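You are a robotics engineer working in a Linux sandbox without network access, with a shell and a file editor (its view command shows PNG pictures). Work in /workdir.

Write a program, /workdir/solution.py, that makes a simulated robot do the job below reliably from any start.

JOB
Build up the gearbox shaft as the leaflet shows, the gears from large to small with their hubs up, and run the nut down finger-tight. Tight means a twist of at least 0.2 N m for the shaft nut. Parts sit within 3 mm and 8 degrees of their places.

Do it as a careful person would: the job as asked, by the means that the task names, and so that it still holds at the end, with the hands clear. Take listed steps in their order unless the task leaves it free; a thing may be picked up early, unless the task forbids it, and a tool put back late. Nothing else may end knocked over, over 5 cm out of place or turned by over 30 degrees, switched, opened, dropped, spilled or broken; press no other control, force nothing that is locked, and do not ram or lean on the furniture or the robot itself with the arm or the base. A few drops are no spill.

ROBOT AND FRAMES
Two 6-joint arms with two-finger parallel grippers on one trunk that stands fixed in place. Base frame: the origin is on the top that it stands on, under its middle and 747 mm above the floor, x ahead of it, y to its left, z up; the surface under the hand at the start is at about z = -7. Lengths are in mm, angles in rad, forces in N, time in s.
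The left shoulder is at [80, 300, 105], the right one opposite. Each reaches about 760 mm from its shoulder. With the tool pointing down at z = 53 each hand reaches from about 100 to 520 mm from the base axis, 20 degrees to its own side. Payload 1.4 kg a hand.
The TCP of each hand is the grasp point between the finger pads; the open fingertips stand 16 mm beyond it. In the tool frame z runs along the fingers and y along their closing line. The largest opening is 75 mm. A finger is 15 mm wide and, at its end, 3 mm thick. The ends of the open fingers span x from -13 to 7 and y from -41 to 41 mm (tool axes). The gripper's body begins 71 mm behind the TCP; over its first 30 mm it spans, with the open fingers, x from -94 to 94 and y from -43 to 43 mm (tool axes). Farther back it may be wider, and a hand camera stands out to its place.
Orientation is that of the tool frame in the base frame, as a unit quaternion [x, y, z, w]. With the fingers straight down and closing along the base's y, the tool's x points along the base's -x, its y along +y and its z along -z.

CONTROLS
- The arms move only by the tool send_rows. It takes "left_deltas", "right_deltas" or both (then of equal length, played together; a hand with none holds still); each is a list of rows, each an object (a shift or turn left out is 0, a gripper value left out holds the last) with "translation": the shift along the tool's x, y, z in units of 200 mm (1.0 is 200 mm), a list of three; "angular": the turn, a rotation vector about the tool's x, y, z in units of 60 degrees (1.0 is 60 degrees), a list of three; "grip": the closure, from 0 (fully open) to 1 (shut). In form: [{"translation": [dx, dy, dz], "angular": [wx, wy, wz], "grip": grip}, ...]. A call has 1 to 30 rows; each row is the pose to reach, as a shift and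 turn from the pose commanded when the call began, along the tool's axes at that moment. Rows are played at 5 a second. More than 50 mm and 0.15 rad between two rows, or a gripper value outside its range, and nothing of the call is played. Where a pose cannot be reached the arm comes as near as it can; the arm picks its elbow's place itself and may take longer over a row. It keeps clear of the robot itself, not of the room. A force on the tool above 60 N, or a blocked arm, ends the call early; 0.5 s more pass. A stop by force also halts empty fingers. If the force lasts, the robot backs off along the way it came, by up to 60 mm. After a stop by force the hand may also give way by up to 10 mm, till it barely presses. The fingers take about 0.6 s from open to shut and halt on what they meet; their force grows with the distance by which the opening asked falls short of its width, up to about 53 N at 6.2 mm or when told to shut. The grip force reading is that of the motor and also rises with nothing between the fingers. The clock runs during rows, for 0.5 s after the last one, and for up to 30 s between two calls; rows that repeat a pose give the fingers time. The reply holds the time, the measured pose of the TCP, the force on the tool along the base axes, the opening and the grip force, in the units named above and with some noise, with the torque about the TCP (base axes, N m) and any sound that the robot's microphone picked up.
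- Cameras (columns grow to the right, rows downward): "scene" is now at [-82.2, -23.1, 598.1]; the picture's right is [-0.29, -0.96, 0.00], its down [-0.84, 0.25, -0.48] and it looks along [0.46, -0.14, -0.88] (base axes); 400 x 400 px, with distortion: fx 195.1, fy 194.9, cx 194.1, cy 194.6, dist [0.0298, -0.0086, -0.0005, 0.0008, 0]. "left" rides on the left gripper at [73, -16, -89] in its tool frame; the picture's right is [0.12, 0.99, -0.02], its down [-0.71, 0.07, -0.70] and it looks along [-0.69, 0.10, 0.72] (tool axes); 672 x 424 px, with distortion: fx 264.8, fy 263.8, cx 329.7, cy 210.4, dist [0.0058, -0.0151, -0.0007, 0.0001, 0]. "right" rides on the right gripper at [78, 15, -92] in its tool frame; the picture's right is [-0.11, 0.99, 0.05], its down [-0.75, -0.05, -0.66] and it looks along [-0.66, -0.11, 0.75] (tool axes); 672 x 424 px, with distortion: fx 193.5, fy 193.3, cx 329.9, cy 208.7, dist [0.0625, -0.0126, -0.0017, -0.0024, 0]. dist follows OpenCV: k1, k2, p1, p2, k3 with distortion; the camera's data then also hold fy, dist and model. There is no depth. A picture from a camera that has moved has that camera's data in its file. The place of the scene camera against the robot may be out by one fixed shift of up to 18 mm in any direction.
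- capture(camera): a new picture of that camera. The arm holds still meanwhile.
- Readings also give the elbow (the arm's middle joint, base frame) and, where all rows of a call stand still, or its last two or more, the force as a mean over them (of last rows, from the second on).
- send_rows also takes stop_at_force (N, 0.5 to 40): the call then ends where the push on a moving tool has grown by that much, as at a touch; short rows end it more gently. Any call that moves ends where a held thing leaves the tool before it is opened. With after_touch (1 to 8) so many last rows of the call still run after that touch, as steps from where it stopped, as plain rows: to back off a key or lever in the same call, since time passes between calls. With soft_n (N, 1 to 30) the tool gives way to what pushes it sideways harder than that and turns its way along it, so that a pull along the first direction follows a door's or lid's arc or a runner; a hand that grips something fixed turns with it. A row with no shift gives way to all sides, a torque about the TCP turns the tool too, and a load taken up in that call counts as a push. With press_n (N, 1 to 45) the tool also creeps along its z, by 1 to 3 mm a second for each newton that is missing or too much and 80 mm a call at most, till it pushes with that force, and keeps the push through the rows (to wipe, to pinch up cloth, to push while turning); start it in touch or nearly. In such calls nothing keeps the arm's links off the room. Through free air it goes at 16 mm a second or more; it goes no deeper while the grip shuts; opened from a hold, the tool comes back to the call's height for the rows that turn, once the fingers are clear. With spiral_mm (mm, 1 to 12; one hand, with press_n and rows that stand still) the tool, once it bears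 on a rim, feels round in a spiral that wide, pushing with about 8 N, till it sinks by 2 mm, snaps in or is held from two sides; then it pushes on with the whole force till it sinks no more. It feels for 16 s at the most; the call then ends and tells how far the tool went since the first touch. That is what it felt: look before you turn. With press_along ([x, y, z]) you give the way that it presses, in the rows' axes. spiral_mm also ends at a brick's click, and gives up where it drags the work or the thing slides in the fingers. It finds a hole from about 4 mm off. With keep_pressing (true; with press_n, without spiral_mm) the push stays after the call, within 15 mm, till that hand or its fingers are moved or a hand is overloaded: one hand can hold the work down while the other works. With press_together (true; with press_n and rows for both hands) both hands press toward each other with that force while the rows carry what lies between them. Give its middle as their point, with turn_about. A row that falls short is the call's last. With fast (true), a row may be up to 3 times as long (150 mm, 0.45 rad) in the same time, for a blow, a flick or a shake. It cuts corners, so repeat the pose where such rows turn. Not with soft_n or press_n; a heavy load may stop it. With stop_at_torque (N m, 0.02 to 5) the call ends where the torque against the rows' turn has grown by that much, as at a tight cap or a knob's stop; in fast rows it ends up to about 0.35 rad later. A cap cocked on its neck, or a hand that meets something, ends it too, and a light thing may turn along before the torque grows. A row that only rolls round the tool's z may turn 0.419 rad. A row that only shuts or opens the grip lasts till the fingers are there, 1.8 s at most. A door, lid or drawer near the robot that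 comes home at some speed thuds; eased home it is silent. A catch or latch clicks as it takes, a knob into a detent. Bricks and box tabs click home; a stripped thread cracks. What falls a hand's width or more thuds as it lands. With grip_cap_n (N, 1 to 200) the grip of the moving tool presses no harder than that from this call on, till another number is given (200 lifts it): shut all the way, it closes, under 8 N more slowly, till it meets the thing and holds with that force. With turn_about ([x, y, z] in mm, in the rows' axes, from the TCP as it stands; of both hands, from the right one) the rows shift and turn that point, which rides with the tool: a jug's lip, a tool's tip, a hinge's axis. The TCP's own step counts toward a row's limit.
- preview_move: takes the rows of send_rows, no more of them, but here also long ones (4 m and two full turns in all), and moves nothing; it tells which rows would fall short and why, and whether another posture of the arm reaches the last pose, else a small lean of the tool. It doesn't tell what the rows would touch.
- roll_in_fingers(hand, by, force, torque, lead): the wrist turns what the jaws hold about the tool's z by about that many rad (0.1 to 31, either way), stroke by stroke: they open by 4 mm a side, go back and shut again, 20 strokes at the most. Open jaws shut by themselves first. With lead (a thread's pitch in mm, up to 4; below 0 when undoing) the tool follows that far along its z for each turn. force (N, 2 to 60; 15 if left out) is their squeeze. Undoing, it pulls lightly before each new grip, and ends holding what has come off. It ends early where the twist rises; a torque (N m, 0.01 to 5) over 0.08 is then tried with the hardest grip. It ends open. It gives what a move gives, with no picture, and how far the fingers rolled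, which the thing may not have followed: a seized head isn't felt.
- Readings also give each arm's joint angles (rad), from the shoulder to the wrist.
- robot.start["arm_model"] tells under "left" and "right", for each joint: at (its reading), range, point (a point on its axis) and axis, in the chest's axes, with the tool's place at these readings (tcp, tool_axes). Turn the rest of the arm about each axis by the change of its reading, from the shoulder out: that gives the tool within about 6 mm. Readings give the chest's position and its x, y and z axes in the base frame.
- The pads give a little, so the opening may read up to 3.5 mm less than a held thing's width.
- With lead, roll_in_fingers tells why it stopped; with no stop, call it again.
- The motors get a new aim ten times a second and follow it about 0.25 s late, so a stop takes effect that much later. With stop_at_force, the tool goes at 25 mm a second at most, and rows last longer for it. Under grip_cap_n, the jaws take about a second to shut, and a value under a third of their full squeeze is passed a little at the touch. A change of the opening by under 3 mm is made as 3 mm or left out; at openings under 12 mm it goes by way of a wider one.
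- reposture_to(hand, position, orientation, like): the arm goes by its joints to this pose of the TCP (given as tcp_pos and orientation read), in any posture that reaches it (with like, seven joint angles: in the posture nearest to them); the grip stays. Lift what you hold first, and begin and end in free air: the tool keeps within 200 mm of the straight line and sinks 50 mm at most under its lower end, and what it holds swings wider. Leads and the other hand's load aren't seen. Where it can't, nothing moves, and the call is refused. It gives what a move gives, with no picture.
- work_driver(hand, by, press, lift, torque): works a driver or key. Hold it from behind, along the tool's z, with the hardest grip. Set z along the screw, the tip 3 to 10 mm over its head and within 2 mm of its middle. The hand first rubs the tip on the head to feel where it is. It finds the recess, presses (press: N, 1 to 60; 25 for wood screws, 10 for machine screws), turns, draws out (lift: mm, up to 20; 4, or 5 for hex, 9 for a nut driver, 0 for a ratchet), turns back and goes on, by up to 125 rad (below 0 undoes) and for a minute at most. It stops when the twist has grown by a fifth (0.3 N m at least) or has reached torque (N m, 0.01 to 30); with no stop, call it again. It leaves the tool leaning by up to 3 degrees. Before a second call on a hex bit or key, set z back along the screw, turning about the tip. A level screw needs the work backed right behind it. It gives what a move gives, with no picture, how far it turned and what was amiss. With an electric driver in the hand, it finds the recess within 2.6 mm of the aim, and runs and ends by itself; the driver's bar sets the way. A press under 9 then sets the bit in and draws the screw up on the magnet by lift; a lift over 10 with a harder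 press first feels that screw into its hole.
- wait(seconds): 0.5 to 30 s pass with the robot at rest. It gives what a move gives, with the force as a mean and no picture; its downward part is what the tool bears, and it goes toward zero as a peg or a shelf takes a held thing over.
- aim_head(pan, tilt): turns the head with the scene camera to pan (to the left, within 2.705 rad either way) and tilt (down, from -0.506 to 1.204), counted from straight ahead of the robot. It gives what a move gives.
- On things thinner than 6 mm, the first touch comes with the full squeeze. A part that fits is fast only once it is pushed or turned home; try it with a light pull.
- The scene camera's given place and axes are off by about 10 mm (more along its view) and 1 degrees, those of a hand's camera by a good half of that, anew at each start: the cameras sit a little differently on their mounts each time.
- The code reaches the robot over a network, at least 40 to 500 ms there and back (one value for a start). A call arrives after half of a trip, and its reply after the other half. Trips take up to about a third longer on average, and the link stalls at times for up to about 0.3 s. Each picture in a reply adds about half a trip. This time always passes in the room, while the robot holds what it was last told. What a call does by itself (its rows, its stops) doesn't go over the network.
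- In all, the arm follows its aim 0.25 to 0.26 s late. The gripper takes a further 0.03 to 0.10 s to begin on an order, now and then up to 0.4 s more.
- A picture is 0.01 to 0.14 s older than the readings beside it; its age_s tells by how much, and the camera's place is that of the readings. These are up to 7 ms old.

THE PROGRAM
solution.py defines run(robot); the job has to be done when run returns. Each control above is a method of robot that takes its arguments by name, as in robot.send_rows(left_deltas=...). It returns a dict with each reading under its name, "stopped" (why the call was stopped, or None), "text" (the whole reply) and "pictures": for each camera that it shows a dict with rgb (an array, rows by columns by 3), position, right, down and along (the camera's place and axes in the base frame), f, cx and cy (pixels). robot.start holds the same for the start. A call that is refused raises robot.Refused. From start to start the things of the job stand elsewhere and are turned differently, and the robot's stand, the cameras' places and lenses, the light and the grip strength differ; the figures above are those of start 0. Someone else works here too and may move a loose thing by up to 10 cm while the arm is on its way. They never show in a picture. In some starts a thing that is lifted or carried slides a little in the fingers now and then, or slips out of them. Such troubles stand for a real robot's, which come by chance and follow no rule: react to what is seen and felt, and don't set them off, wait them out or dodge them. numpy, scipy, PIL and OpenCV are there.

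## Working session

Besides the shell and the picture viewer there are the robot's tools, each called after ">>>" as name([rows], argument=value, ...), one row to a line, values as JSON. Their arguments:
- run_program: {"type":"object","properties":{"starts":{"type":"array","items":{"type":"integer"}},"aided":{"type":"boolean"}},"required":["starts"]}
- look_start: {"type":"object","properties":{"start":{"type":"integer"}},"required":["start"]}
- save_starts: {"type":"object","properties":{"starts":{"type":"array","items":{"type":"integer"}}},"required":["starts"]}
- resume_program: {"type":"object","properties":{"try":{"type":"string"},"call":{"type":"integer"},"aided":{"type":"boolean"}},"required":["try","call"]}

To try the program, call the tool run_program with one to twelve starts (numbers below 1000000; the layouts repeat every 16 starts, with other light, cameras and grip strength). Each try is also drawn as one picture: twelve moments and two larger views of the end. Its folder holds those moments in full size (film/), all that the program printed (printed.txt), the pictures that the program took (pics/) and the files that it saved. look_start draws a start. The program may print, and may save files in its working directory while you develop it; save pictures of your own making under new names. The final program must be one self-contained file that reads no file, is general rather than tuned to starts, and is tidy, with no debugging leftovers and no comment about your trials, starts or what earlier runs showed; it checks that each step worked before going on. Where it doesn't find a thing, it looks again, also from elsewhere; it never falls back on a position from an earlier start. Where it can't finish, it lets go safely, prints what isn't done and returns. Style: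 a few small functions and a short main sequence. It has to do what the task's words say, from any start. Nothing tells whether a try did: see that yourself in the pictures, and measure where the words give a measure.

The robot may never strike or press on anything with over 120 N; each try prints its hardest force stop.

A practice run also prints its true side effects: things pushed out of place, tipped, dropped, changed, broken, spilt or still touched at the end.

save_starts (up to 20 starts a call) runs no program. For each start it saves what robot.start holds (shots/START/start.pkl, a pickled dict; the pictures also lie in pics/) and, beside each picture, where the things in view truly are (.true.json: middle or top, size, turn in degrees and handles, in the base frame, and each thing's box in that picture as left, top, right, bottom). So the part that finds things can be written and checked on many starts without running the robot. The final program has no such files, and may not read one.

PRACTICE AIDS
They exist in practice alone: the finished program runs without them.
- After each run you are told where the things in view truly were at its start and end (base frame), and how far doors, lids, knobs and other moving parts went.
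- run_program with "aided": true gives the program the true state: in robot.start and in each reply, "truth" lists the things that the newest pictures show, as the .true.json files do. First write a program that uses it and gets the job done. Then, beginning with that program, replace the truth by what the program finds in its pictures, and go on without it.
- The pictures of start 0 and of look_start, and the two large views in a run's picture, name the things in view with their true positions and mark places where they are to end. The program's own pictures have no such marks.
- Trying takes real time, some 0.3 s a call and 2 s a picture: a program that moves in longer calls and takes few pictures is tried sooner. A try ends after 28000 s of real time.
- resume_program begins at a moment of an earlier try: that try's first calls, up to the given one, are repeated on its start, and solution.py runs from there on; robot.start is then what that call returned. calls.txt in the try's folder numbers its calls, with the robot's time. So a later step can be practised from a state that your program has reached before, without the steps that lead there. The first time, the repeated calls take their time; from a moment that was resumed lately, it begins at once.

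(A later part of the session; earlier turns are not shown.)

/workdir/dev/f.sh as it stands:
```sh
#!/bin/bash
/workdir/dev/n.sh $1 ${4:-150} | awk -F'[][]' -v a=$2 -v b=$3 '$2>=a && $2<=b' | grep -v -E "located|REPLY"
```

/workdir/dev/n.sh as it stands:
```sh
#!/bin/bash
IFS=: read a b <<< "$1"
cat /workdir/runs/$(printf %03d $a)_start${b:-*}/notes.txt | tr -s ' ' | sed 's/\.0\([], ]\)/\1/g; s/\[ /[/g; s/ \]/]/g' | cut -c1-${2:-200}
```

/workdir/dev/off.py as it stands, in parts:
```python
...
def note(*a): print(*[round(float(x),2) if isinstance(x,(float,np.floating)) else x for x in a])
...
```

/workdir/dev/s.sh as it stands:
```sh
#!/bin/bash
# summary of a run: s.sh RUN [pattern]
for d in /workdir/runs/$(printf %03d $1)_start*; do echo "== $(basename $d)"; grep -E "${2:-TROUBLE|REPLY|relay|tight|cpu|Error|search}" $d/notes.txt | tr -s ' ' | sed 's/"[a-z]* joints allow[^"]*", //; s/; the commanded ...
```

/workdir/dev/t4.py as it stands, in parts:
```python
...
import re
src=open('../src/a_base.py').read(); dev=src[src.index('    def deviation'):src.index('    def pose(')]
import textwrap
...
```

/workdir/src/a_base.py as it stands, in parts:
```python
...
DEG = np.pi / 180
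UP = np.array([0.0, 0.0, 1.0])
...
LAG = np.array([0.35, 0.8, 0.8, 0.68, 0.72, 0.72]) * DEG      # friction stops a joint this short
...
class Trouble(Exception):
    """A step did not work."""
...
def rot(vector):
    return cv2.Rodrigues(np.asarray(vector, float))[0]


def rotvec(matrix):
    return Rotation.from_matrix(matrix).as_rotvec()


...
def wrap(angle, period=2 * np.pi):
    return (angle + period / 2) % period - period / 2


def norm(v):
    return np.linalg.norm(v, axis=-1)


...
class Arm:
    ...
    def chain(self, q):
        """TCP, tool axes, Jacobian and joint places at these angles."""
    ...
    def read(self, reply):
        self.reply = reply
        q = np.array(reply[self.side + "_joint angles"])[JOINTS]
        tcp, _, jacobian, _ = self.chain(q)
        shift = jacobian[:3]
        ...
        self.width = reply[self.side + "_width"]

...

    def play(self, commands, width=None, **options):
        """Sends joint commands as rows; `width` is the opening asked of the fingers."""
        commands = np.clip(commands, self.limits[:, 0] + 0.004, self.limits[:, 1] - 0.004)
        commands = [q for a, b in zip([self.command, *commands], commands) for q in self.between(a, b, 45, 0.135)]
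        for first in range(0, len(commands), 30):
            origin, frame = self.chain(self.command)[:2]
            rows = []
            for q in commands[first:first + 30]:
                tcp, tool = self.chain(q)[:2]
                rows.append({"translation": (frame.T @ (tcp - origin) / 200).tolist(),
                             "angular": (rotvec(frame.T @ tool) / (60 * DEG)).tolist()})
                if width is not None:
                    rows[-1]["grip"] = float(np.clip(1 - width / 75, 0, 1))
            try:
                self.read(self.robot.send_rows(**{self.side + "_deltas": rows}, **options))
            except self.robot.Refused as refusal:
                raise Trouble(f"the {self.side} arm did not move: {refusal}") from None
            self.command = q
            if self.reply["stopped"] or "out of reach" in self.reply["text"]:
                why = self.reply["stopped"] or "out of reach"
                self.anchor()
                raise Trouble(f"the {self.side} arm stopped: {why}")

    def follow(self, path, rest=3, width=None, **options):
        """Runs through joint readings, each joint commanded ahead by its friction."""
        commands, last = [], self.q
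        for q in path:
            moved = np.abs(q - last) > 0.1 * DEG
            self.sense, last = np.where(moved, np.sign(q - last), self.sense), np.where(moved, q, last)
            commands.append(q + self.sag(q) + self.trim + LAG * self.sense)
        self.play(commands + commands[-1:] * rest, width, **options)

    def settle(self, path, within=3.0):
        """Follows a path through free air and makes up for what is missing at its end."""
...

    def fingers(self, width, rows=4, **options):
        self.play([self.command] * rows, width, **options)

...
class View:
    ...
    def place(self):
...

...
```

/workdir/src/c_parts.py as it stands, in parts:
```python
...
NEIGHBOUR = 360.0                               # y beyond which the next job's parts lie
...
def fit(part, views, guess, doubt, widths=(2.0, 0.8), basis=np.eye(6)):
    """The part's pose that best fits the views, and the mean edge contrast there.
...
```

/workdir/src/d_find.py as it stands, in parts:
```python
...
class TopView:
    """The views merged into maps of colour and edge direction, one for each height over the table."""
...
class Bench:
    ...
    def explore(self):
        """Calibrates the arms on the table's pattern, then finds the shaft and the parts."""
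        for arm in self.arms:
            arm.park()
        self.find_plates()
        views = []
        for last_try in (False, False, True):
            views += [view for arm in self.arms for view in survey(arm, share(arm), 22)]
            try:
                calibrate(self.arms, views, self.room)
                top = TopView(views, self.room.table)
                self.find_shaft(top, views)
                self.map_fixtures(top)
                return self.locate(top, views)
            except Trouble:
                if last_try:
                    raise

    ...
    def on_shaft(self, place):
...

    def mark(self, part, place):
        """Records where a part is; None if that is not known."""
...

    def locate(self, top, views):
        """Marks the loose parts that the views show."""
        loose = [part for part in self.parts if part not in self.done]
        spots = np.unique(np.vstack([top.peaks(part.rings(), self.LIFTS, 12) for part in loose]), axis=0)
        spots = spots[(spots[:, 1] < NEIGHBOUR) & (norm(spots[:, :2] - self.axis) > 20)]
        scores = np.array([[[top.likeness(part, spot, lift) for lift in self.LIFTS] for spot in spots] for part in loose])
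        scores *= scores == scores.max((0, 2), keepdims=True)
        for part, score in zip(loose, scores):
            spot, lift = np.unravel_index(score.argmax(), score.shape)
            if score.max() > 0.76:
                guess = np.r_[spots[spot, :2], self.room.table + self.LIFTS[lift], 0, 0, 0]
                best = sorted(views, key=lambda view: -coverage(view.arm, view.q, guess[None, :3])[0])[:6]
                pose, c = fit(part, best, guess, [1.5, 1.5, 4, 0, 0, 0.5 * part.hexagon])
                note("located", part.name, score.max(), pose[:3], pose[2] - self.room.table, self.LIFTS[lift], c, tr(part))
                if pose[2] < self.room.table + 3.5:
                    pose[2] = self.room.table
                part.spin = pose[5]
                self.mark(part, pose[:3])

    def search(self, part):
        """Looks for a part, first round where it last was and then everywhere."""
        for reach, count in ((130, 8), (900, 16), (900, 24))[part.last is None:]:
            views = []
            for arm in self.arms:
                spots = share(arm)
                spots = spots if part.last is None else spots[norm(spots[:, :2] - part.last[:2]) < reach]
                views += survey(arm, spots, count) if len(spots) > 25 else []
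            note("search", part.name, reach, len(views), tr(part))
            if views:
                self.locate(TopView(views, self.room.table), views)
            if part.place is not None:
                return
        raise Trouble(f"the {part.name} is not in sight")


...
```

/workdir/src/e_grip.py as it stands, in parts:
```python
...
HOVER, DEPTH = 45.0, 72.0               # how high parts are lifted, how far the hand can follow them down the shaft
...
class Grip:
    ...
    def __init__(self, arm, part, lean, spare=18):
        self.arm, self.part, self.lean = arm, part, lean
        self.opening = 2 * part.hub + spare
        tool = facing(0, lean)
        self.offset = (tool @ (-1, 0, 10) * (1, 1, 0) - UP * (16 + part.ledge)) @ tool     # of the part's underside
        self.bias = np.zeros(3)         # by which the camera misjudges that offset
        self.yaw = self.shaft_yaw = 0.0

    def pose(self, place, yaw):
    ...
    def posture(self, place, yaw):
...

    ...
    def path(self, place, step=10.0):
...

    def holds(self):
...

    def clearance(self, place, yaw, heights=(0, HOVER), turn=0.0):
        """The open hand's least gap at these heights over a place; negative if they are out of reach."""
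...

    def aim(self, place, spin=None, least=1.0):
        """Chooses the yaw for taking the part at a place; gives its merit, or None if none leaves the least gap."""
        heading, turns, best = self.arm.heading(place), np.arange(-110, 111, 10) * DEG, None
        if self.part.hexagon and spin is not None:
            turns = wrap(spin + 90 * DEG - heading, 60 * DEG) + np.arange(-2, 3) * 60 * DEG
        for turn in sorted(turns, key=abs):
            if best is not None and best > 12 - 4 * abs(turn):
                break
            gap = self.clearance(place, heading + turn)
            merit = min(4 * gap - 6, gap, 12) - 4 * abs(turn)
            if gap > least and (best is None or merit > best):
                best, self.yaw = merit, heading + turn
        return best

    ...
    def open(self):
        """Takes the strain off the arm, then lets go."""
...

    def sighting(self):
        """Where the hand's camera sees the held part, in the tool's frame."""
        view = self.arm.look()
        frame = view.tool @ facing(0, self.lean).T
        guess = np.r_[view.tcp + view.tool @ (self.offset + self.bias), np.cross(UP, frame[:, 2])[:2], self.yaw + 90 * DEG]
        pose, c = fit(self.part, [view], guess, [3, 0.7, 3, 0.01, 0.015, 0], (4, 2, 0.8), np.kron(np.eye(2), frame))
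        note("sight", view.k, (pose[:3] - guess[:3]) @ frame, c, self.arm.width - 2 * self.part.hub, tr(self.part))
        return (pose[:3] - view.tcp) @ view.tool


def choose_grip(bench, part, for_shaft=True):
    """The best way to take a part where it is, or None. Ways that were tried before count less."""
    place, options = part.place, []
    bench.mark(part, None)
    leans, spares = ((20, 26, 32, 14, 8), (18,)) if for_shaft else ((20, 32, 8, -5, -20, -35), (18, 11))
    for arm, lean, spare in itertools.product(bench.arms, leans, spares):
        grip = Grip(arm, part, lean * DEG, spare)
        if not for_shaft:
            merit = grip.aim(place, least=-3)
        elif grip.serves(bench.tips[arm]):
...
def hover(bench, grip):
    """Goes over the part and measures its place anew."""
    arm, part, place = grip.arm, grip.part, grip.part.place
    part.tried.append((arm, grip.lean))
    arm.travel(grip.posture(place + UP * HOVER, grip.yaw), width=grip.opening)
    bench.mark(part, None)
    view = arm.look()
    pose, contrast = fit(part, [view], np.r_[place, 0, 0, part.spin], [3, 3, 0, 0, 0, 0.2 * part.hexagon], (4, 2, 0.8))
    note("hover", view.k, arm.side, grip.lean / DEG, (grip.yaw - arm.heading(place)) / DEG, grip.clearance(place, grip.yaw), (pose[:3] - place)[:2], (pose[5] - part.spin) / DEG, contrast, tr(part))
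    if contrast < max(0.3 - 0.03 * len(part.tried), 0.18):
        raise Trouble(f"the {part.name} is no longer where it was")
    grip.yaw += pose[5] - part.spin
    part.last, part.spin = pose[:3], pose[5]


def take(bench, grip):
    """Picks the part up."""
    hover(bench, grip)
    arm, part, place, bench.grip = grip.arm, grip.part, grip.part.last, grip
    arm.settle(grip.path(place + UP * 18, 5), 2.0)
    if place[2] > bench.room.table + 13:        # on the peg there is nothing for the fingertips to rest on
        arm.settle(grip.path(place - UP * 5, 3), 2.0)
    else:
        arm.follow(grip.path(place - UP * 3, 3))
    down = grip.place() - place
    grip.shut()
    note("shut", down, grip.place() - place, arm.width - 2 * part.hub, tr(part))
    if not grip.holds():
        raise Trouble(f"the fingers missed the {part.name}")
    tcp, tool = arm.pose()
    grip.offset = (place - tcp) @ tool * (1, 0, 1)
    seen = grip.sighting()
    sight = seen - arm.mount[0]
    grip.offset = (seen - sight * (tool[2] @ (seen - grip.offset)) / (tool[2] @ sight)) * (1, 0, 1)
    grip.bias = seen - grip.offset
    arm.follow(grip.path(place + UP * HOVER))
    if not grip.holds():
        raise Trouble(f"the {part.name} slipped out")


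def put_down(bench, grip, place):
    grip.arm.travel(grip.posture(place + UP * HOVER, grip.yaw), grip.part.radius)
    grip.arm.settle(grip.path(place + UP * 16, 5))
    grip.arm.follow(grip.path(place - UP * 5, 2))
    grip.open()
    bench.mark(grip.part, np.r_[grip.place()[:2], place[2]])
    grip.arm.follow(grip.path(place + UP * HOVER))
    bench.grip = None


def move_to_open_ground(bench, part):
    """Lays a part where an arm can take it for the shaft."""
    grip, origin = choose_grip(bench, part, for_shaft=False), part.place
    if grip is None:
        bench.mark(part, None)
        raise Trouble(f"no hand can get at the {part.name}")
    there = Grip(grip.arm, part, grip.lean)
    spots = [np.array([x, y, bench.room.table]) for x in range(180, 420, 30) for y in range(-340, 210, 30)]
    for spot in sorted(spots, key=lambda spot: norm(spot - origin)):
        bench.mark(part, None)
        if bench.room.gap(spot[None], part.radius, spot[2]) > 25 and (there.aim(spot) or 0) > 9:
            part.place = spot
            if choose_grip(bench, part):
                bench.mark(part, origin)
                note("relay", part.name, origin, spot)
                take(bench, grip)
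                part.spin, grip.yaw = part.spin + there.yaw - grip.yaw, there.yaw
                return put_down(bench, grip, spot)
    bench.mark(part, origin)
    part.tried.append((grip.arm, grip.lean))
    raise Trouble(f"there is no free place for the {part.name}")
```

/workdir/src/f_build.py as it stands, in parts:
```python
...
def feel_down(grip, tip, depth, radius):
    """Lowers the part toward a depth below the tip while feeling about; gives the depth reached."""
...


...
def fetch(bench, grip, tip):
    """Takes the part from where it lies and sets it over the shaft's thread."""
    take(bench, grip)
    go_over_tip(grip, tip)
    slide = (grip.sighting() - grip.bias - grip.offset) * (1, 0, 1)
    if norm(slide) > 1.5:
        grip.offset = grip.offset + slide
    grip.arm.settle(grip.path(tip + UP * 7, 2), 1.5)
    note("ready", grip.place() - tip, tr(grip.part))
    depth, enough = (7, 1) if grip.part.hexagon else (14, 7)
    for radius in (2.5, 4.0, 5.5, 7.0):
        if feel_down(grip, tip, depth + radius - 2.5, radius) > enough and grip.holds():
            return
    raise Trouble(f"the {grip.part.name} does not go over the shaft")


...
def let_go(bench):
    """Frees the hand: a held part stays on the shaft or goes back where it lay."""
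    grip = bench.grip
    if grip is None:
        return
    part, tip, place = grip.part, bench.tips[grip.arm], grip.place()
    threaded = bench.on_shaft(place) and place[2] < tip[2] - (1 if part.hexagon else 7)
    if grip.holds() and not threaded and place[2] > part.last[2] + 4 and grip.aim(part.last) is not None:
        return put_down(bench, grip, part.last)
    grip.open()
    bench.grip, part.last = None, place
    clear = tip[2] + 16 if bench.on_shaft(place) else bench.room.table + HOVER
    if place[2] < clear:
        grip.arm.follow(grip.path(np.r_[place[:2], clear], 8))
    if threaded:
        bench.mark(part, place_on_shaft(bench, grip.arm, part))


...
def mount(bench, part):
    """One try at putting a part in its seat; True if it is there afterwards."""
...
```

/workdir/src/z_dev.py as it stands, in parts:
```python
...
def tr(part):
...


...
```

```bash
cd /workdir && python3 - <<'E'
def sub(p,pairs):
    s=open(p).read()
    for a,b in pairs:
        assert s.count(a)==1,(p,a)
        s=s.replace(a,b)
    open(p,'w').write(s)
open('dev/sub.py','w').write('''def sub(p,pairs):
    s=open(p).read()
    for a,b in pairs:
        assert s.count(a)==1,(p,a)
        s=s.replace(a,b)
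    open(p,'w').write(s)
''')
sub('src/a_base.py',[('''            origin, frame = self.chain(self.command)[:2]
            rows = []
            for q in commands[first:first + 30]:
                tcp, tool = self.chain(q)[:2]
                rows.append({"translation": (frame.T @ (tcp - origin) / 200).tolist(),
                             "angular": (rotvec(frame.T @ tool) / (60 * DEG)).tolist()})
                if width is not None:
                    rows[-1]["grip"] = float(np.clip(1 - width / 75, 0, 1))
            try:
                self.read(self.robot.send_rows(**{self.side + "_deltas": rows}, **options))
''','''            batch = commands[first:first + 30]
            try:
                self.read(self.robot.send_rows(**self.rows(batch, width)))
'''),
('''            self.command = q
''','''            self.command = batch[-1]
'''),
('''    def play(self, commands, width=None, **options):
        """Sends joint commands as rows; `width` is the opening asked of the fingers."""
''','''    def rows(self, commands, width):
        """Joint commands as the robot takes them; `width` is the opening asked of the fingers, if any."""
        origin, frame = self.chain(self.command)[:2]
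        grip = {} if width is None else {"grip": float(np.clip(1 - width / 75, 0, 1))}
        return {self.side + "_deltas": [{"translation": (frame.T @ (tcp - origin) / 200).tolist(),
                                         "angular": (rotvec(frame.T @ tool) / (60 * DEG)).tolist(), **grip}
                                        for tcp, tool, _, _ in map(self.chain, commands)]}

    def allows(self, start, goal, width):
        """Asks the robot whether the end of a move is far enough from its own body."""
        try:
            text = self.robot.preview_move(**self.rows([goal + 1.5 * LAG * np.sign(goal - start)], width))["text"]
        except self.robot.Refused:
            return True
        return not ("robot's body" in text and "no clear posture" in text)

    def play(self, commands, width=None):
'''),
('''    def follow(self, path, rest=3, width=None, **options):''','''    def follow(self, path, rest=3, width=None):'''),
('''* rest, width, **options)''','''* rest, width)'''),
('''    def fingers(self, width, rows=4, **options):
        self.play([self.command] * rows, width, **options)''','''    def fingers(self, width, rows=4):
        self.play([self.command] * rows, width)'''),
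])
sub('src/e_grip.py',[
('''        self.opening = 2 * part.hub + spare
''','''        self.opening = min(2 * part.hub + spare, 2 * part.radius - 2 if part.ledge else 75)
'''),
('''            if gap > least and (best is None or merit > best):
''','''            if gap > least and (best is None or merit > best) and self.allowed(place, heading + turn):
'''),
('''    def aim(self''','''    def allowed(self, place, yaw):
        return place[0] > 270 or self.arm.allows(self.posture(place + UP * HOVER, yaw), self.posture(place, yaw), self.opening)

    def aim(self'''),
('''    pose, contrast = fit(part, [view], np.r_[place, 0, 0, part.spin], [3, 3, 0, 0, 0, 0.2 * part.hexagon], (4, 2, 0.8))
''','''    fits = [fit(part, [view], np.r_[place, 0, 0, part.spin + turn], [3, 3, 0, 0, 0, 0.2 * part.hexagon], widths)
            for turn in ((0, 0.35, -0.35) if part.hexagon else (0,)) for widths in ((4, 2, 0.8), (1.5, 0.8))]
    pose, contrast = max(fits, key=lambda found: found[1])
'''),
('''    grip.yaw += pose[5] - part.spin
    part.last, part.spin = pose[:3], pose[5]
''','''    planned = grip.clearance(place, grip.yaw)
    grip.yaw += wrap(pose[5] - part.spin, 60 * DEG) * grip.on_flats
    part.last, part.spin = pose[:3], pose[5]
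    if grip.clearance(part.last, grip.yaw) < min(planned - 2, 0):
        bench.mark(part, part.last)
        raise Trouble(f"the {part.name} lies otherwise than was thought")
'''),
('''        if self.part.hexagon and spin is not None:
''','''        self.on_flats = self.part.hexagon and spin is not None
        if self.on_flats:
'''),
('''        self.yaw = self.shaft_yaw = 0.0
''','''        self.yaw, self.shaft_yaw, self.on_flats = 0.0, 0.0, False
'''),
('''        return (pose[:3] - view.tcp) @ view.tool

''','''        return (pose[:3] - view.tcp) @ view.tool

    def correct(self, way):
        """Shifts the offset along a direction of the room till the part is on the camera's line of sight."""
        seen, way = self.sighting(), way @ self.arm.pose()[1]
        across = np.cross(seen - self.arm.mount[0], (0, 1, 0))
        shift = (seen - self.offset) @ across / (way @ across)
        self.offset = (self.offset + way * shift) * (1, 0, 1)
        self.bias = seen - self.offset
        note("correct", shift)

'''),
('''    seen = grip.sighting()
    sight = seen - arm.mount[0]
    grip.offset = (seen - sight * (tool[2] @ (seen - grip.offset)) / (tool[2] @ sight)) * (1, 0, 1)
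    grip.bias = seen - grip.offset
''','''    grip.correct(rot(UP * grip.yaw)[:, 0])
'''),
('''                part.spin, grip.yaw = part.spin + there.yaw - grip.yaw, there.yaw
''','''                grip.yaw = there.yaw
'''),
('''    bench.mark(grip.part, np.r_[grip.place()[:2], place[2]])
''','''    grip.part.spin = grip.yaw + 90 * DEG
    bench.mark(grip.part, np.r_[grip.place()[:2], place[2]])
'''),
])
sub('src/f_build.py',[
('''    slide = (grip.sighting() - grip.bias - grip.offset) * (1, 0, 1)
    if norm(slide) > 1.5:
        grip.offset = grip.offset + slide
    grip.arm.settle(grip.path(tip + UP * 7, 2), 1.5)
    note("ready", grip.place() - tip, tr(grip.part))
    depth, enough = (7, 1) if grip.part.hexagon else (14, 7)
    for radius in (2.5, 4.0, 5.5, 7.0):
        if feel_down(grip, tip, depth + radius - 2.5, radius) > enough and grip.holds():
            return
''','''    grip.correct(UP)        # the part may have slid down in the fingers
    depth, enough = (7, 2) if grip.part.hexagon else (14, 7)
    for shift in ((0, 0), (3, 0), (-3, 0), (0, 3), (0, -3), (6, 0), (-6, 0)):
        aim = tip + rot(UP * grip.yaw)[:, :2] @ shift
        grip.arm.settle(grip.path(aim + UP * 7, 2), 1.5)
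        note("ready", grip.place() - tip, tr(grip.part))
        if not grip.holds():
            break
        if any(feel_down(grip, aim, depth + more, 2.5 + more) > enough for more in (0, 1.5)):
            return
'''),
('''    if grip is None:
        return move_to_open_ground(bench, part)
''','''    if not bench.on_shaft(part.place) and (grip is None or len(part.tried) % 5 == 4):
        return move_to_open_ground(bench, part)
    if grip is None:
        raise Trouble("no hand can work at the shaft")
'''),
('''tip[2] - (1 if part.hexagon else 7)''','''tip[2] - (2 if part.hexagon else 7)'''),
])
sub('src/d_find.py',[
('''                return self.locate(top, views)
''','''                return self.locate(top, views, self.parts)
'''),
('''    def locate(self, top, views):
        """Marks the loose parts that the views show."""
''','''    def locate(self, top, views, wanted):
        """Marks those of the wanted parts that the views show lying loose."""
'''),
('''        spots = spots[(spots[:, 1] < NEIGHBOUR) & (norm(spots[:, :2] - self.axis) > 20)]
''','''        taken = np.array([self.axis] + [part.place[:2] for part in loose if part not in wanted and part.place is not None])
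        spots = spots[(spots[:, 1] < NEIGHBOUR) & (norm(spots[:, None, :2] - taken).min(1) > 18)]
'''),
('''            if score.max() > 0.76:''','''            if part in wanted and score.max() > 0.76:'''),
('''                self.locate(TopView(views, self.room.table), views)''','''                self.locate(TopView(views, self.room.table), views, self.parts if reach > 200 else [part])'''),
])
E
dev/mk.sh
```

```text
1433 solution.py
```

>>> run_program(starts=[19,24,14,15,26,29,17,20], aided=true)

```text
start 19: the program ran to its end; ended at 1818 s after 1142 calls; force stops 0; side effects: none; picture: runs/028_start19/film.png
truly, at the start (base frame, mm): large ball bearing middle [239.0, 40.0, -3.0], turned -86.0 degrees; large gear middle [415.0, -333.0, 0.0], turned -131.0 degrees; medium splined gear middle [343.0, 106.0, 0.0], turned -121.0 degrees; brass selector sleeve middle [129.0, 146.0, -2.0], turned -127.0 degrees; medium plain gear middle [390.0, -62.0, 0.0], turned 7.0 degrees; small gear middle [306.0, 241.0, 0.0], turned -35.0 degrees; black spacer middle [178.0, -200.0, -3.0], turned 0.0 degrees; small ball bearing middle [175.0, -85.0, -4.0], turned -110.0 degrees; shaft washer middle [261.0, -147.0, 10.0], turned -86.0 degrees; shaft nut middle [88.0, -173.0, -4.0], turned 26.0 degrees; toothed steel plate middle [392.0, 382.0, 10.0], turned -86.0 degrees; toothed steel plate middle [243.0, 371.0, 10.0], turned -86.0 degrees; clutch spring middle [393.0, 488.0, 17.0], turned -43.0 degrees; clutch spring middle [298.0, 481.0, 17.0], turned -53.0 degrees; brass thrust button middle [402.0, 533.0, 5.0], turned -86.0 degrees; clutch spring middle [330.0, 548.0, 17.0], turned -102.0 degrees
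truly, at the end (base frame, mm): large gear middle [278.0, -40.0, 43.0], turned -89.0 degrees; medium splined gear middle [278.0, -41.0, 63.0], turned -146.0 degrees; medium plain gear middle [278.0, -40.0, 98.0], turned 21.0 degrees; small gear middle [278.0, -40.0, 117.0], turned -88.0 degrees; small ball bearing middle [278.0, -40.0, 146.0], turned -92.0 degrees; shaft nut middle [278.0, -40.0, 162.0], turned 61.0 degrees; toothed steel plate middle [392.0, 382.0, 10.0], turned -86.0 degrees; toothed steel plate middle [243.0, 371.0, 10.0], turned -86.0 degrees; clutch spring middle [393.0, 488.0, 17.0], turned -43.0 degrees; clutch spring middle [298.0, 481.0, 17.0], turned -53.0 degrees; knurled spring nut middle [245.0, 482.0, 12.0], turned -70.0 degrees; brass thrust button middle [402.0, 533.0, 5.0], turned -86.0 degrees; clutch spring middle [330.0, 548.0, 17.0], turned -102.0 degrees; knurled spring nut middle [187.0, 479.0, 12.0], turned -95.0 degrees; clutch spring middle [292.0, 565.0, 17.0], turned -104.0 degrees; gear stack leaflet middle [573.0, -6.0, 127.0], turned -89.0 degrees

start 24: the program ran to its end; ended at 1808 s after 906 calls; force stops 0; side effects: none; picture: runs/028_start24/film.png
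truly, at the start (base frame, mm): large ball bearing middle [129.0, -50.0, 4.0], turned -137.0 degrees; large gear middle [363.0, 231.0, 7.0], turned 46.0 degrees; medium splined gear middle [385.0, -199.0, 7.0], turned 80.0 degrees; brass selector sleeve middle [276.0, 132.0, 5.0], turned 13.0 degrees; medium plain gear middle [157.0, 44.0, 7.0], turned 66.0 degrees; small gear middle [438.0, 23.0, 7.0], turned 84.0 degrees; black spacer middle [430.0, 95.0, 4.0], turned 120.0 degrees; small ball bearing middle [272.0, -184.0, 3.0], turned -161.0 degrees; shaft washer middle [268.0, -89.0, 18.0], turned -92.0 degrees; shaft nut middle [145.0, -188.0, 3.0], turned -110.0 degrees; toothed steel plate middle [459.0, 421.0, 18.0], turned -92.0 degrees; toothed steel plate middle [309.0, 427.0, 18.0], turned -92.0 degrees; clutch spring middle [448.0, 532.0, 23.0], turned -90.0 degrees; clutch spring middle [382.0, 550.0, 23.0], turned -92.0 degrees; knurled spring nut middle [337.0, 544.0, 18.0], turned -88.0 degrees; knurled spring nut middle [264.0, 539.0, 18.0], turned -89.0 degrees
truly, at the end (base frame, mm): large gear middle [297.0, 14.0, 49.0], turned 7.0 degrees; medium splined gear middle [297.0, 14.0, 68.0], turned 86.0 degrees; medium plain gear middle [297.0, 15.0, 102.0], turned 87.0 degrees; small gear middle [297.0, 15.0, 121.0], turned 83.0 degrees; black spacer middle [297.0, 15.0, 137.0], turned 92.0 degrees; small ball bearing middle [297.0, 14.0, 149.0], turned -127.0 degrees; shaft washer middle [297.0, 15.0, 157.0], turned -80.0 degrees; shaft nut middle [297.0, 15.0, 164.0], turned -151.0 degrees; toothed steel plate middle [459.0, 421.0, 18.0], turned -92.0 degrees; toothed steel plate middle [309.0, 427.0, 18.0], turned -92.0 degrees; clutch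 spring middle [448.0, 532.0, 23.0], turned -90.0 degrees; clutch spring middle [382.0, 550.0, 23.0], turned -92.0 degrees; knurled spring nut middle [337.0, 544.0, 18.0], turned -88.0 degrees; knurled spring nut middle [339.0, 593.0, 18.0], turned -92.0 degrees; clutch spring middle [383.0, 611.0, 23.0], turned -105.0 degrees; clutch spring middle [467.0, 615.0, 23.0], turned -83.0 degrees

start 14: the program ran to its end; ended at 1662 s after 769 calls; force stops 0; side effects: none; picture: runs/028_start14/film.png
truly, at the start (base frame, mm): large ball bearing middle [336.0, 67.0, -1.0], turned -163.0 degrees; large gear middle [140.0, 186.0, 2.0], turned -175.0 degrees; medium splined gear middle [421.0, -265.0, 2.0], turned -7.0 degrees; brass selector sleeve middle [410.0, 214.0, 0.0], turned -165.0 degrees; medium plain gear middle [248.0, 75.0, 2.0], turned -172.0 degrees; small gear middle [210.0, -8.0, 2.0], turned 146.0 degrees; black spacer middle [313.0, -243.0, -1.0], turned 81.0 degrees; small ball bearing middle [451.0, 23.0, -2.0], turned -99.0 degrees; shaft washer middle [309.0, -148.0, 4.0], turned -88.0 degrees; shaft nut middle [143.0, -62.0, -2.0], turned -43.0 degrees; toothed steel plate middle [403.0, 381.0, 12.0], turned -85.0 degrees; toothed steel plate middle [253.0, 369.0, 12.0], turned -85.0 degrees; clutch spring middle [312.0, 483.0, 19.0], turned -96.0 degrees; brass thrust button middle [413.0, 532.0, 7.0], turned -85.0 degrees; clutch spring middle [349.0, 540.0, 19.0], turned -90.0 degrees; clutch spring middle [307.0, 549.0, 19.0], turned -85.0 degrees
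truly, at the end (base frame, mm): large gear middle [292.0, -43.0, 46.0], turned 139.0 degrees; medium splined gear middle [292.0, -42.0, 66.0], turned 36.0 degrees; brass selector sleeve middle [292.0, -43.0, 84.0], turned 156.0 degrees; medium plain gear middle [292.0, -43.0, 101.0], turned 160.0 degrees; small gear middle [292.0, -43.0, 121.0], turned 95.0 degrees; black spacer middle [292.0, -43.0, 138.0], turned 115.0 degrees; small ball bearing middle [292.0, -43.0, 151.0], turned -63.0 degrees; shaft washer middle [292.0, -42.0, 159.0], turned -63.0 degrees; shaft nut middle [292.0, -42.0, 166.0], turned -31.0 degrees; toothed steel plate middle [403.0, 381.0, 12.0], turned -85.0 degrees; toothed steel plate middle [253.0, 369.0, 12.0], turned -85.0 degrees; clutch spring middle [312.0, 483.0, 19.0], turned -96.0 degrees; knurled spring nut middle [256.0, 486.0, 14.0], turned -89.0 degrees; brass thrust button middle [413.0, 532.0, 7.0], turned -85.0 degrees; clutch spring middle [349.0, 540.0, 19.0], turned -90.0 degrees; knurled spring nut middle [206.0, 478.0, 14.0], turned -81.0 degrees

start 15: the program ran to its end; ended at 1512 s after 750 calls; force stops 0; side effects: none; picture: runs/028_start15/film.png
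truly, at the start (base frame, mm): large ball bearing middle [267.0, -300.0, -3.0], turned -130.0 degrees; large gear middle [386.0, -92.0, 0.0], turned 50.0 degrees; medium splined gear middle [173.0, 161.0, 0.0], turned 114.0 degrees; brass selector sleeve middle [222.0, 51.0, -2.0], turned -136.0 degrees; medium plain gear middle [333.0, -450.0, 0.0], turned 157.0 degrees; small gear middle [403.0, 44.0, 0.0], turned 94.0 degrees; black spacer middle [155.0, -216.0, -3.0], turned -178.0 degrees; small ball bearing middle [385.0, -193.0, -4.0], turned 170.0 degrees; shaft washer middle [264.0, -195.0, 2.0], turned -90.0 degrees; shaft nut middle [315.0, 23.0, -4.0], turned 28.0 degrees; toothed steel plate middle [386.0, 332.0, 10.0], turned -87.0 degrees; clutch spring middle [311.0, 436.0, 16.0], turned -65.0 degrees; toothed steel plate middle [236.0, 325.0, 10.0], turned -87.0 degrees; clutch spring middle [333.0, 475.0, 16.0], turned -84.0 degrees; brass thrust button middle [399.0, 483.0, 5.0], turned -87.0 degrees; clutch spring middle [372.0, 518.0, 16.0], turned -91.0 degrees
truly, at the end (base frame, mm): large ball bearing middle [261.0, -87.0, 26.0], turned -85.0 degrees; large gear middle [261.0, -87.0, 43.0], turned 62.0 degrees; medium splined gear middle [261.0, -88.0, 62.0], turned 89.0 degrees; medium plain gear middle [261.0, -88.0, 97.0], turned -150.0 degrees; small gear middle [261.0, -87.0, 117.0], turned 88.0 degrees; small ball bearing middle [261.0, -87.0, 146.0], turned -162.0 degrees; shaft washer middle [261.0, -87.0, 154.0], turned -62.0 degrees; shaft nut middle [261.0, -87.0, 161.0], turned -40.0 degrees; toothed steel plate middle [386.0, 332.0, 10.0], turned -87.0 degrees; clutch spring middle [311.0, 436.0, 16.0], turned -65.0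 degrees; toothed steel plate middle [236.0, 325.0, 10.0], turned -87.0 degrees; clutch spring middle [333.0, 475.0, 16.0], turned -84.0 degrees; brass thrust button middle [399.0, 483.0, 5.0], turned -87.0 degrees; knurled spring nut middle [247.0, 433.0, 12.0], turned -71.0 degrees; clutch spring middle [372.0, 518.0, 16.0], turned -91.0 degrees; clutch spring middle [329.0, 523.0, 16.0], turned -69.0 degrees

start 26: the program ran to its end; ended at 1834 s after 810 calls; force stops 0; side effects: none; picture: runs/028_start26/film.png
truly, at the start (base frame, mm): large ball bearing middle [194.0, 5.0, -2.0], turned 158.0 degrees; large gear middle [423.0, -44.0, 1.0], turned -2.0 degrees; medium splined gear middle [407.0, 225.0, 1.0], turned 74.0 degrees; brass selector sleeve middle [102.0, 130.0, -1.0], turned -70.0 degrees; medium plain gear middle [223.0, -246.0, 1.0], turned 68.0 degrees; small gear middle [364.0, -159.0, 1.0], turned -110.0 degrees; black spacer middle [450.0, 129.0, -2.0], turned 59.0 degrees; small ball bearing middle [421.0, 61.0, -3.0], turned -30.0 degrees; shaft washer middle [257.0, -72.0, 11.0], turned -93.0 degrees; shaft nut middle [323.0, 187.0, -4.0], turned -14.0 degrees; toothed steel plate middle [452.0, 438.0, 11.0], turned -93.0 degrees; toothed steel plate middle [302.0, 445.0, 11.0], turned -93.0 degrees; clutch spring middle [490.0, 545.0, 16.0], turned -94.0 degrees; clutch spring middle [376.0, 567.0, 16.0], turned -93.0 degrees; knurled spring nut middle [328.0, 569.0, 12.0], turned -93.0 degrees; knurled spring nut middle [279.0, 572.0, 12.0], turned -93.0 degrees
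truly, at the end (base frame, mm): large gear middle [287.0, 32.0, 42.0], turned 6.0 degrees; medium splined gear middle [287.0, 32.0, 60.0], turned 26.0 degrees; brass selector sleeve middle [288.0, 32.0, 77.0], turned -95.0 degrees; medium plain gear middle [287.0, 32.0, 94.0], turned 135.0 degrees; small gear middle [288.0, 32.0, 113.0], turned -95.0 degrees; black spacer middle [287.0, 32.0, 129.0], turned 33.0 degrees; small ball bearing middle [287.0, 32.0, 141.0], turned -47.0 degrees; shaft washer middle [288.0, 32.0, 148.0], turned -80.0 degrees; shaft nut middle [287.0, 32.0, 155.0], turned 22.0 degrees; toothed steel plate middle [452.0, 438.0, 11.0], turned -93.0 degrees; toothed steel plate middle [302.0, 445.0, 11.0], turned -93.0 degrees; clutch spring middle [490.0, 545.0, 16.0], turned -94.0 degrees; clutch spring middle [376.0, 567.0, 16.0], turned -93.0 degrees; knurled spring nut middle [328.0, 569.0, 12.0], turned -93.0 degrees; knurled spring nut middle [279.0, 572.0, 12.0], turned -93.0 degrees; clutch spring middle [405.0, 602.0, 16.0], turned -131.0 degrees

start 29: the program ran to its end; ended at 1965 s after 934 calls; force stops 0; side effects: none; picture: runs/028_start29/film.png
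truly, at the start (base frame, mm): large ball bearing middle [221.0, 170.0, 5.0], turned -106.0 degrees; large gear middle [457.0, -173.0, 8.0], turned -6.0 degrees; medium splined gear middle [388.0, -336.0, 8.0], turned 94.0 degrees; brass selector sleeve middle [308.0, 39.0, 6.0], turned 17.0 degrees; medium plain gear middle [333.0, 224.0, 8.0], turned -119.0 degrees; small gear middle [206.0, -291.0, 8.0], turned -108.0 degrees; black spacer middle [174.0, -29.0, 5.0], turned -160.0 degrees; small ball bearing middle [178.0, -100.0, 4.0], turned -9.0 degrees; shaft washer middle [318.0, -162.0, 10.0], turned -90.0 degrees; shaft nut middle [450.0, 72.0, 3.0], turned 154.0 degrees; toothed steel plate middle [437.0, 357.0, 18.0], turned -90.0 degrees; toothed steel plate middle [287.0, 357.0, 18.0], turned -90.0 degrees; clutch spring middle [405.0, 482.0, 24.0], turned -90.0 degrees; clutch spring middle [355.0, 482.0, 24.0], turned -90.0 degrees; knurled spring nut middle [305.0, 482.0, 19.0], turned -90.0 degrees; brass thrust button middle [456.0, 507.0, 12.0], turned -90.0 degrees
truly, at the end (base frame, mm): large gear middle [294.0, -57.0, 50.0], turned 22.0 degrees; medium splined gear middle [294.0, -56.0, 69.0], turned 153.0 degrees; medium plain gear middle [293.0, -56.0, 104.0], turned -161.0 degrees; small gear middle [293.0, -56.0, 123.0], turned -33.0 degrees; black spacer middle [294.0, -57.0, 139.0], turned -157.0 degrees; small ball bearing middle [294.0, -56.0, 152.0], turned -15.0 degrees; shaft washer middle [293.0, -57.0, 159.0], turned -70.0 degrees; shaft nut middle [294.0, -56.0, 167.0], turned -175.0 degrees; toothed steel plate middle [437.0, 357.0, 18.0], turned -90.0 degrees; toothed steel plate middle [287.0, 357.0, 18.0], turned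 -90.0 degrees; clutch spring middle [405.0, 482.0, 24.0], turned -90.0 degrees; clutch spring middle [355.0, 482.0, 24.0], turned -90.0 degrees; knurled spring nut middle [305.0, 482.0, 19.0], turned -90.0 degrees; brass thrust button middle [456.0, 507.0, 12.0], turned -90.0 degrees; knurled spring nut middle [255.0, 482.0, 19.0], turned -90.0 degrees; clutch spring middle [405.0, 532.0, 24.0], turned -90.0 degrees

start 17: the program ran to its end; ended at 1494 s after 709 calls; force stops 0; side effects: none; picture: runs/028_start17/film.png
truly, at the start (base frame, mm): large ball bearing middle [459.0, -2.0, -3.0], turned 106.0 degrees; large gear middle [408.0, 155.0, 0.0], turned 153.0 degrees; medium splined gear middle [385.0, -195.0, 0.0], turned 35.0 degrees; brass selector sleeve middle [228.0, -215.0, -2.0], turned -53.0 degrees; medium plain gear middle [279.0, 228.0, 0.0], turned -1.0 degrees; small gear middle [126.0, 81.0, 0.0], turned -132.0 degrees; black spacer middle [380.0, -56.0, -3.0], turned 118.0 degrees; small ball bearing middle [471.0, -102.0, -4.0], turned -47.0 degrees; shaft washer middle [281.0, -67.0, 2.0], turned -95.0 degrees; shaft nut middle [281.0, -153.0, -5.0], turned 68.0 degrees; toothed steel plate middle [436.0, 447.0, 10.0], turned -91.0 degrees; toothed steel plate middle [280.0, 445.0, 10.0], turned -75.0 degrees; clutch spring middle [408.0, 571.0, 17.0], turned -91.0 degrees; clutch spring middle [356.0, 572.0, 17.0], turned -91.0 degrees; knurled spring nut middle [298.0, 568.0, 12.0], turned -77.0 degrees; brass thrust button middle [461.0, 596.0, 5.0], turned -91.0 degrees
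truly, at the end (base frame, mm): large gear middle [285.0, 35.0, 44.0], turned 119.0 degrees; medium splined gear middle [285.0, 36.0, 63.0], turned 89.0 degrees; brass selector sleeve middle [285.0, 36.0, 81.0], turned -30.0 degrees; medium plain gear middle [285.0, 36.0, 99.0], turned -43.0 degrees; small gear middle [285.0, 35.0, 119.0], turned -151.0 degrees; black spacer middle [285.0, 36.0, 136.0], turned 76.0 degrees; small ball bearing middle [285.0, 36.0, 149.0], turned 4.0 degrees; shaft washer middle [285.0, 36.0, 157.0], turned 3.0 degrees; shaft nut middle [285.0, 36.0, 164.0], turned 113.0 degrees; toothed steel plate middle [436.0, 447.0, 10.0], turned -91.0 degrees; toothed steel plate middle [280.0, 445.0, 10.0], turned -75.0 degrees; clutch spring middle [408.0, 571.0, 17.0], turned -91.0 degrees; clutch spring middle [356.0, 572.0, 17.0], turned -91.0 degrees; knurled spring nut middle [298.0, 568.0, 12.0], turned -77.0 degrees; gear stack leaflet middle [614.0, 31.0, 133.0], turned -91.0 degrees; brass thrust button middle [461.0, 596.0, 5.0], turned -91.0 degrees

start 20: the program ran to its end; ended at 1758 s after 894 calls; force stops 0; side effects: none; picture: runs/028_start20/film.png
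truly, at the start (base frame, mm): large ball bearing middle [369.0, 35.0, 1.0], turned 173.0 degrees; large gear middle [376.0, 279.0, 4.0], turned 92.0 degrees; medium splined gear middle [293.0, -228.0, 4.0], turned -37.0 degrees; brass selector sleeve middle [119.0, -13.0, 2.0], turned -173.0 degrees; medium plain gear middle [321.0, 150.0, 4.0], turned -159.0 degrees; small gear middle [164.0, 276.0, 4.0], turned 67.0 degrees; black spacer middle [216.0, 149.0, 1.0], turned -153.0 degrees; small ball bearing middle [385.0, -120.0, 1.0], turned 43.0 degrees; shaft washer middle [294.0, -108.0, 7.0], turned -94.0 degrees; shaft nut middle [388.0, -25.0, 0.0], turned -17.0 degrees; toothed steel plate middle [377.0, 419.0, 15.0], turned -86.0 degrees; toothed steel plate middle [227.0, 408.0, 15.0], turned -86.0 degrees; clutch spring middle [355.0, 526.0, 20.0], turned -34.0 degrees; clutch spring middle [286.0, 538.0, 20.0], turned -86.0 degrees; brass thrust button middle [383.0, 569.0, 9.0], turned -86.0 degrees; gear stack leaflet middle [551.0, -19.0, 121.0], turned -90.0 degrees
truly, at the end (base frame, mm): large gear middle [261.0, -4.0, 46.0], turned 56.0 degrees; medium splined gear middle [261.0, -4.0, 65.0], turned -26.0 degrees; medium plain gear middle [262.0, -4.0, 99.0], turned 174.0 degrees; small gear middle [262.0, -4.0, 118.0], turned -25.0 degrees; black spacer middle [262.0, -4.0, 134.0], turned -162.0 degrees; small ball bearing middle [262.0, -4.0, 146.0], turned 70.0 degrees; shaft washer middle [261.0, -3.0, 154.0], turned -78.0 degrees; shaft nut middle [262.0, -4.0, 161.0], turned -52.0 degrees; toothed steel plate middle [377.0, 419.0, 15.0], turned -86.0 degrees; toothed steel plate middle [227.0, 408.0, 15.0], turned -86.0 degrees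; clutch spring middle [355.0, 526.0, 20.0], turned -34.0 degrees; clutch spring middle [286.0, 538.0, 20.0], turned -86.0 degrees; gear stack leaflet middle [551.0, -19.0, 121.0], turned -90.0 degrees
```

```bash
cd /workdir; dev/s.sh 28 "" 130 | awk '{k=$2 $3 $4 $5 $6 $7 $8; if(k!=p) print; p=k}'; dev/f.sh 28:19 1100 1200 | tail -6; grep -A12 "===== washer" runs/028_start19/notes.txt | tail -5 | cut -c1-120
```

```text
== 028_start14
[761] tight 30 [0.11 0.08 0.07 0.13 0.38 0.63] 0.09 0.13 T[292, -42, 166] y-31 t0
[769] cpu 96.35 views 100
== 028_start15
[191] TROUBLE no free way for the right arm T[173, 161, 0] y114 t0
[742] tight 32 [0.1 0.08 0.11 0.12 0.29 0.56] 0.1 0.16 T[261, -87, 161] y-40 t0
[750] cpu 93.52 views 101
== 028_start17
[701] tight 30 [0.09 0.11 0.11 0.19 0.22 0.51] 0.09 0.14 T[285, 36, 164] y113 t0
[709] cpu 99.74 views 102
== 028_start19
[168] TROUBLE the large bearing is no longer where it was T[263, 129, -3] y-83 t0
[202] search large bearing 130 16 T[263, 129, -3] y-83 t0
[410] REPLY send_rows ['clock: 787.0', "right hand out of reach, approached as far as the arm can: row 8 (row 8: the arm would mee
[411] TROUBLE the right arm stopped: out of reach T[178, -200, -3] y0 t0
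[431] search black spacer 130 8 T[178, -200, -3] y0 t0
[590] relay nut [96.16 -171.75 -10.35] [180. -160. -10.35]
[593] REPLY send_rows ['clock: 1019.3', "left hand out of reach, approached as far as the arm can: row 6 (row 6: the arm would mee
[594] TROUBLE the left arm stopped: out of reach T[88, -173, -4] y26 t0
[597] search nut 130 0 T[88, -173, -4] y26 t0
[663] search nut 900 32 T[88, -173, -4] y26 t0
[667] TROUBLE no free way for the left arm T[88, -173, -4] y26 t0
[725] relay nut [96.02 -171.94 -10.35] [180. -160. -10.35]
[728] REPLY send_rows ['clock: 1159.1', "right hand out of reach, approached as far as the arm can: row 20 (row 20: the arm would 
[729] TROUBLE the right arm stopped: out of reach T[88, -173, -4] y26 t0
[734] REPLY send_rows ['clock: 1173.9', "left hand out of reach, approached as far as the arm can: row 29 (row 29: the arm would m
[735] TROUBLE the left arm stopped: out of reach T[88, -173, -4] y26 t0
[790] relay nut [96.02 -171.94 -10.35] [180. -160. -10.35]
[1134] tight 29 [0.1 0.11 0.09 0.11 0.25 0.5] 0.09 0.14 T[278, -40, 162] y62 t0
[1142] cpu 140.87 views 163
== 028_start20
[121] TROUBLE the large bearing is no longer where it was T[390, 99, 1] y171 t0
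[156] search large bearing 130 16 T[390, 99, 1] y171 t0
[286] TROUBLE no free way for the right arm T[321, 150, 4] y-159 t0
[335] relay small gear [169.61 275.97 -3.33] [180. 200. -3.33]
[433] REPLY send_rows ['clock: 885.7', 'stopped in row 7 (right hand): the held thing left the tool']
[434] TROUBLE the right arm stopped: stopped in row 7 (right hand): the held thing left the tool T[387, -119, 1] y43 t0
[454] search small bearing 130 8 T[387, -119, 1] y43 t0
[886] tight 36 [0.13 0.09 0.1 0.16 0.36 0.5] 0.09 0.13 T[262, -4, 161] y-51 t0
[894] cpu 120.23 views 131
== 028_start24
[236] TROUBLE the brass sleeve is no longer where it was T[354, 98, 5] y13 t0
[253] search brass sleeve 130 8 T[354, 98, 5] y13 t0
[452] TROUBLE no free way for the left arm T[145, -188, 3] y-110 t0
[553] relay nut [137.68 -190.02 -2.61] [180. -190. -2.61]
[574] TROUBLE the nut lies otherwise than was thought T[186, -189, 3] y-123 t0
[898] tight 30 [0.11 0.11 0.07 0.14 0.34 0.65] 0.09 0.14 T[297, 15, 164] y-151 t0
[906] cpu 109.03 views 114
== 028_start26
[197] TROUBLE the medium splined gear is no longer where it was T[466, 286, 1] y71 t0
[213] search medium splined gear 130 8 T[466, 286, 1] y71 t0
[802] tight 35 [0.03 0.1 0.08 0.1 0.28 0.53] 0.08 0.13 T[287, 32, 155] y23 t0
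[810] cpu 104.83 views 111
== 028_start29
[153] TROUBLE no free way for the right arm T[221, 170, 5] y-106 t0
[380] TROUBLE the black spacer is no longer where it was T[227, 31, 5] y-159 t0
[417] search black spacer 130 16 T[227, 31, 5] y-159 t0
[926] tight 35 [0.1 0.11 0.06 0.11 0.29 0.52] 0.08 0.13 T[294, -56, 167] y-174 t0
[934] cpu 107.74 views 119
[1104] stroke 26 [0.11 0.08 0.11 0.1 0.09 0.06] [0.33 0.38 -11.56] 17.6 T[278, -40, 162] y-131 t0
[1114] stroke 27 [0.09 0.09 0.08 0.04 0.08 0.06] [0.35 0.24 -11.7] 17.6 T[278, -40, 162] y169 t0
[1124] stroke 28 [0.12 0.11 0.1 0.05 0.08 0.1] [0.75 0.18 -12.81] 17.6 T[278, -40, 162] y109 t0
[1134] tight 29 [0.1 0.11 0.09 0.11 0.25 0.5] 0.09 0.14 T[278, -40, 162] y62 t0
[1141] seat [161, 162] [(-1.3, 0.3), (0, 0.27)] T[278, -40, 162] y61 t0
[1142] cpu 140.87 views 163
[533] feel 14 2.5 [  0.35   0.36 -12.24] T[277, -40, 161] y-77 t0
[540] seat [121, 122] [(-0.9, 0.33), (4.3, 0.21)] T[277, -40, 154] y-76 t0
[540] ===== nut
[590] relay nut [  96.16 -171.75  -10.35] [ 180.   -160.    -10.35]
[592] hover 123 left 32.0 -40.0 11.33 [-1.16 -1.26] 7.26 0.53 T[88, -173, -4] y26 t0
```

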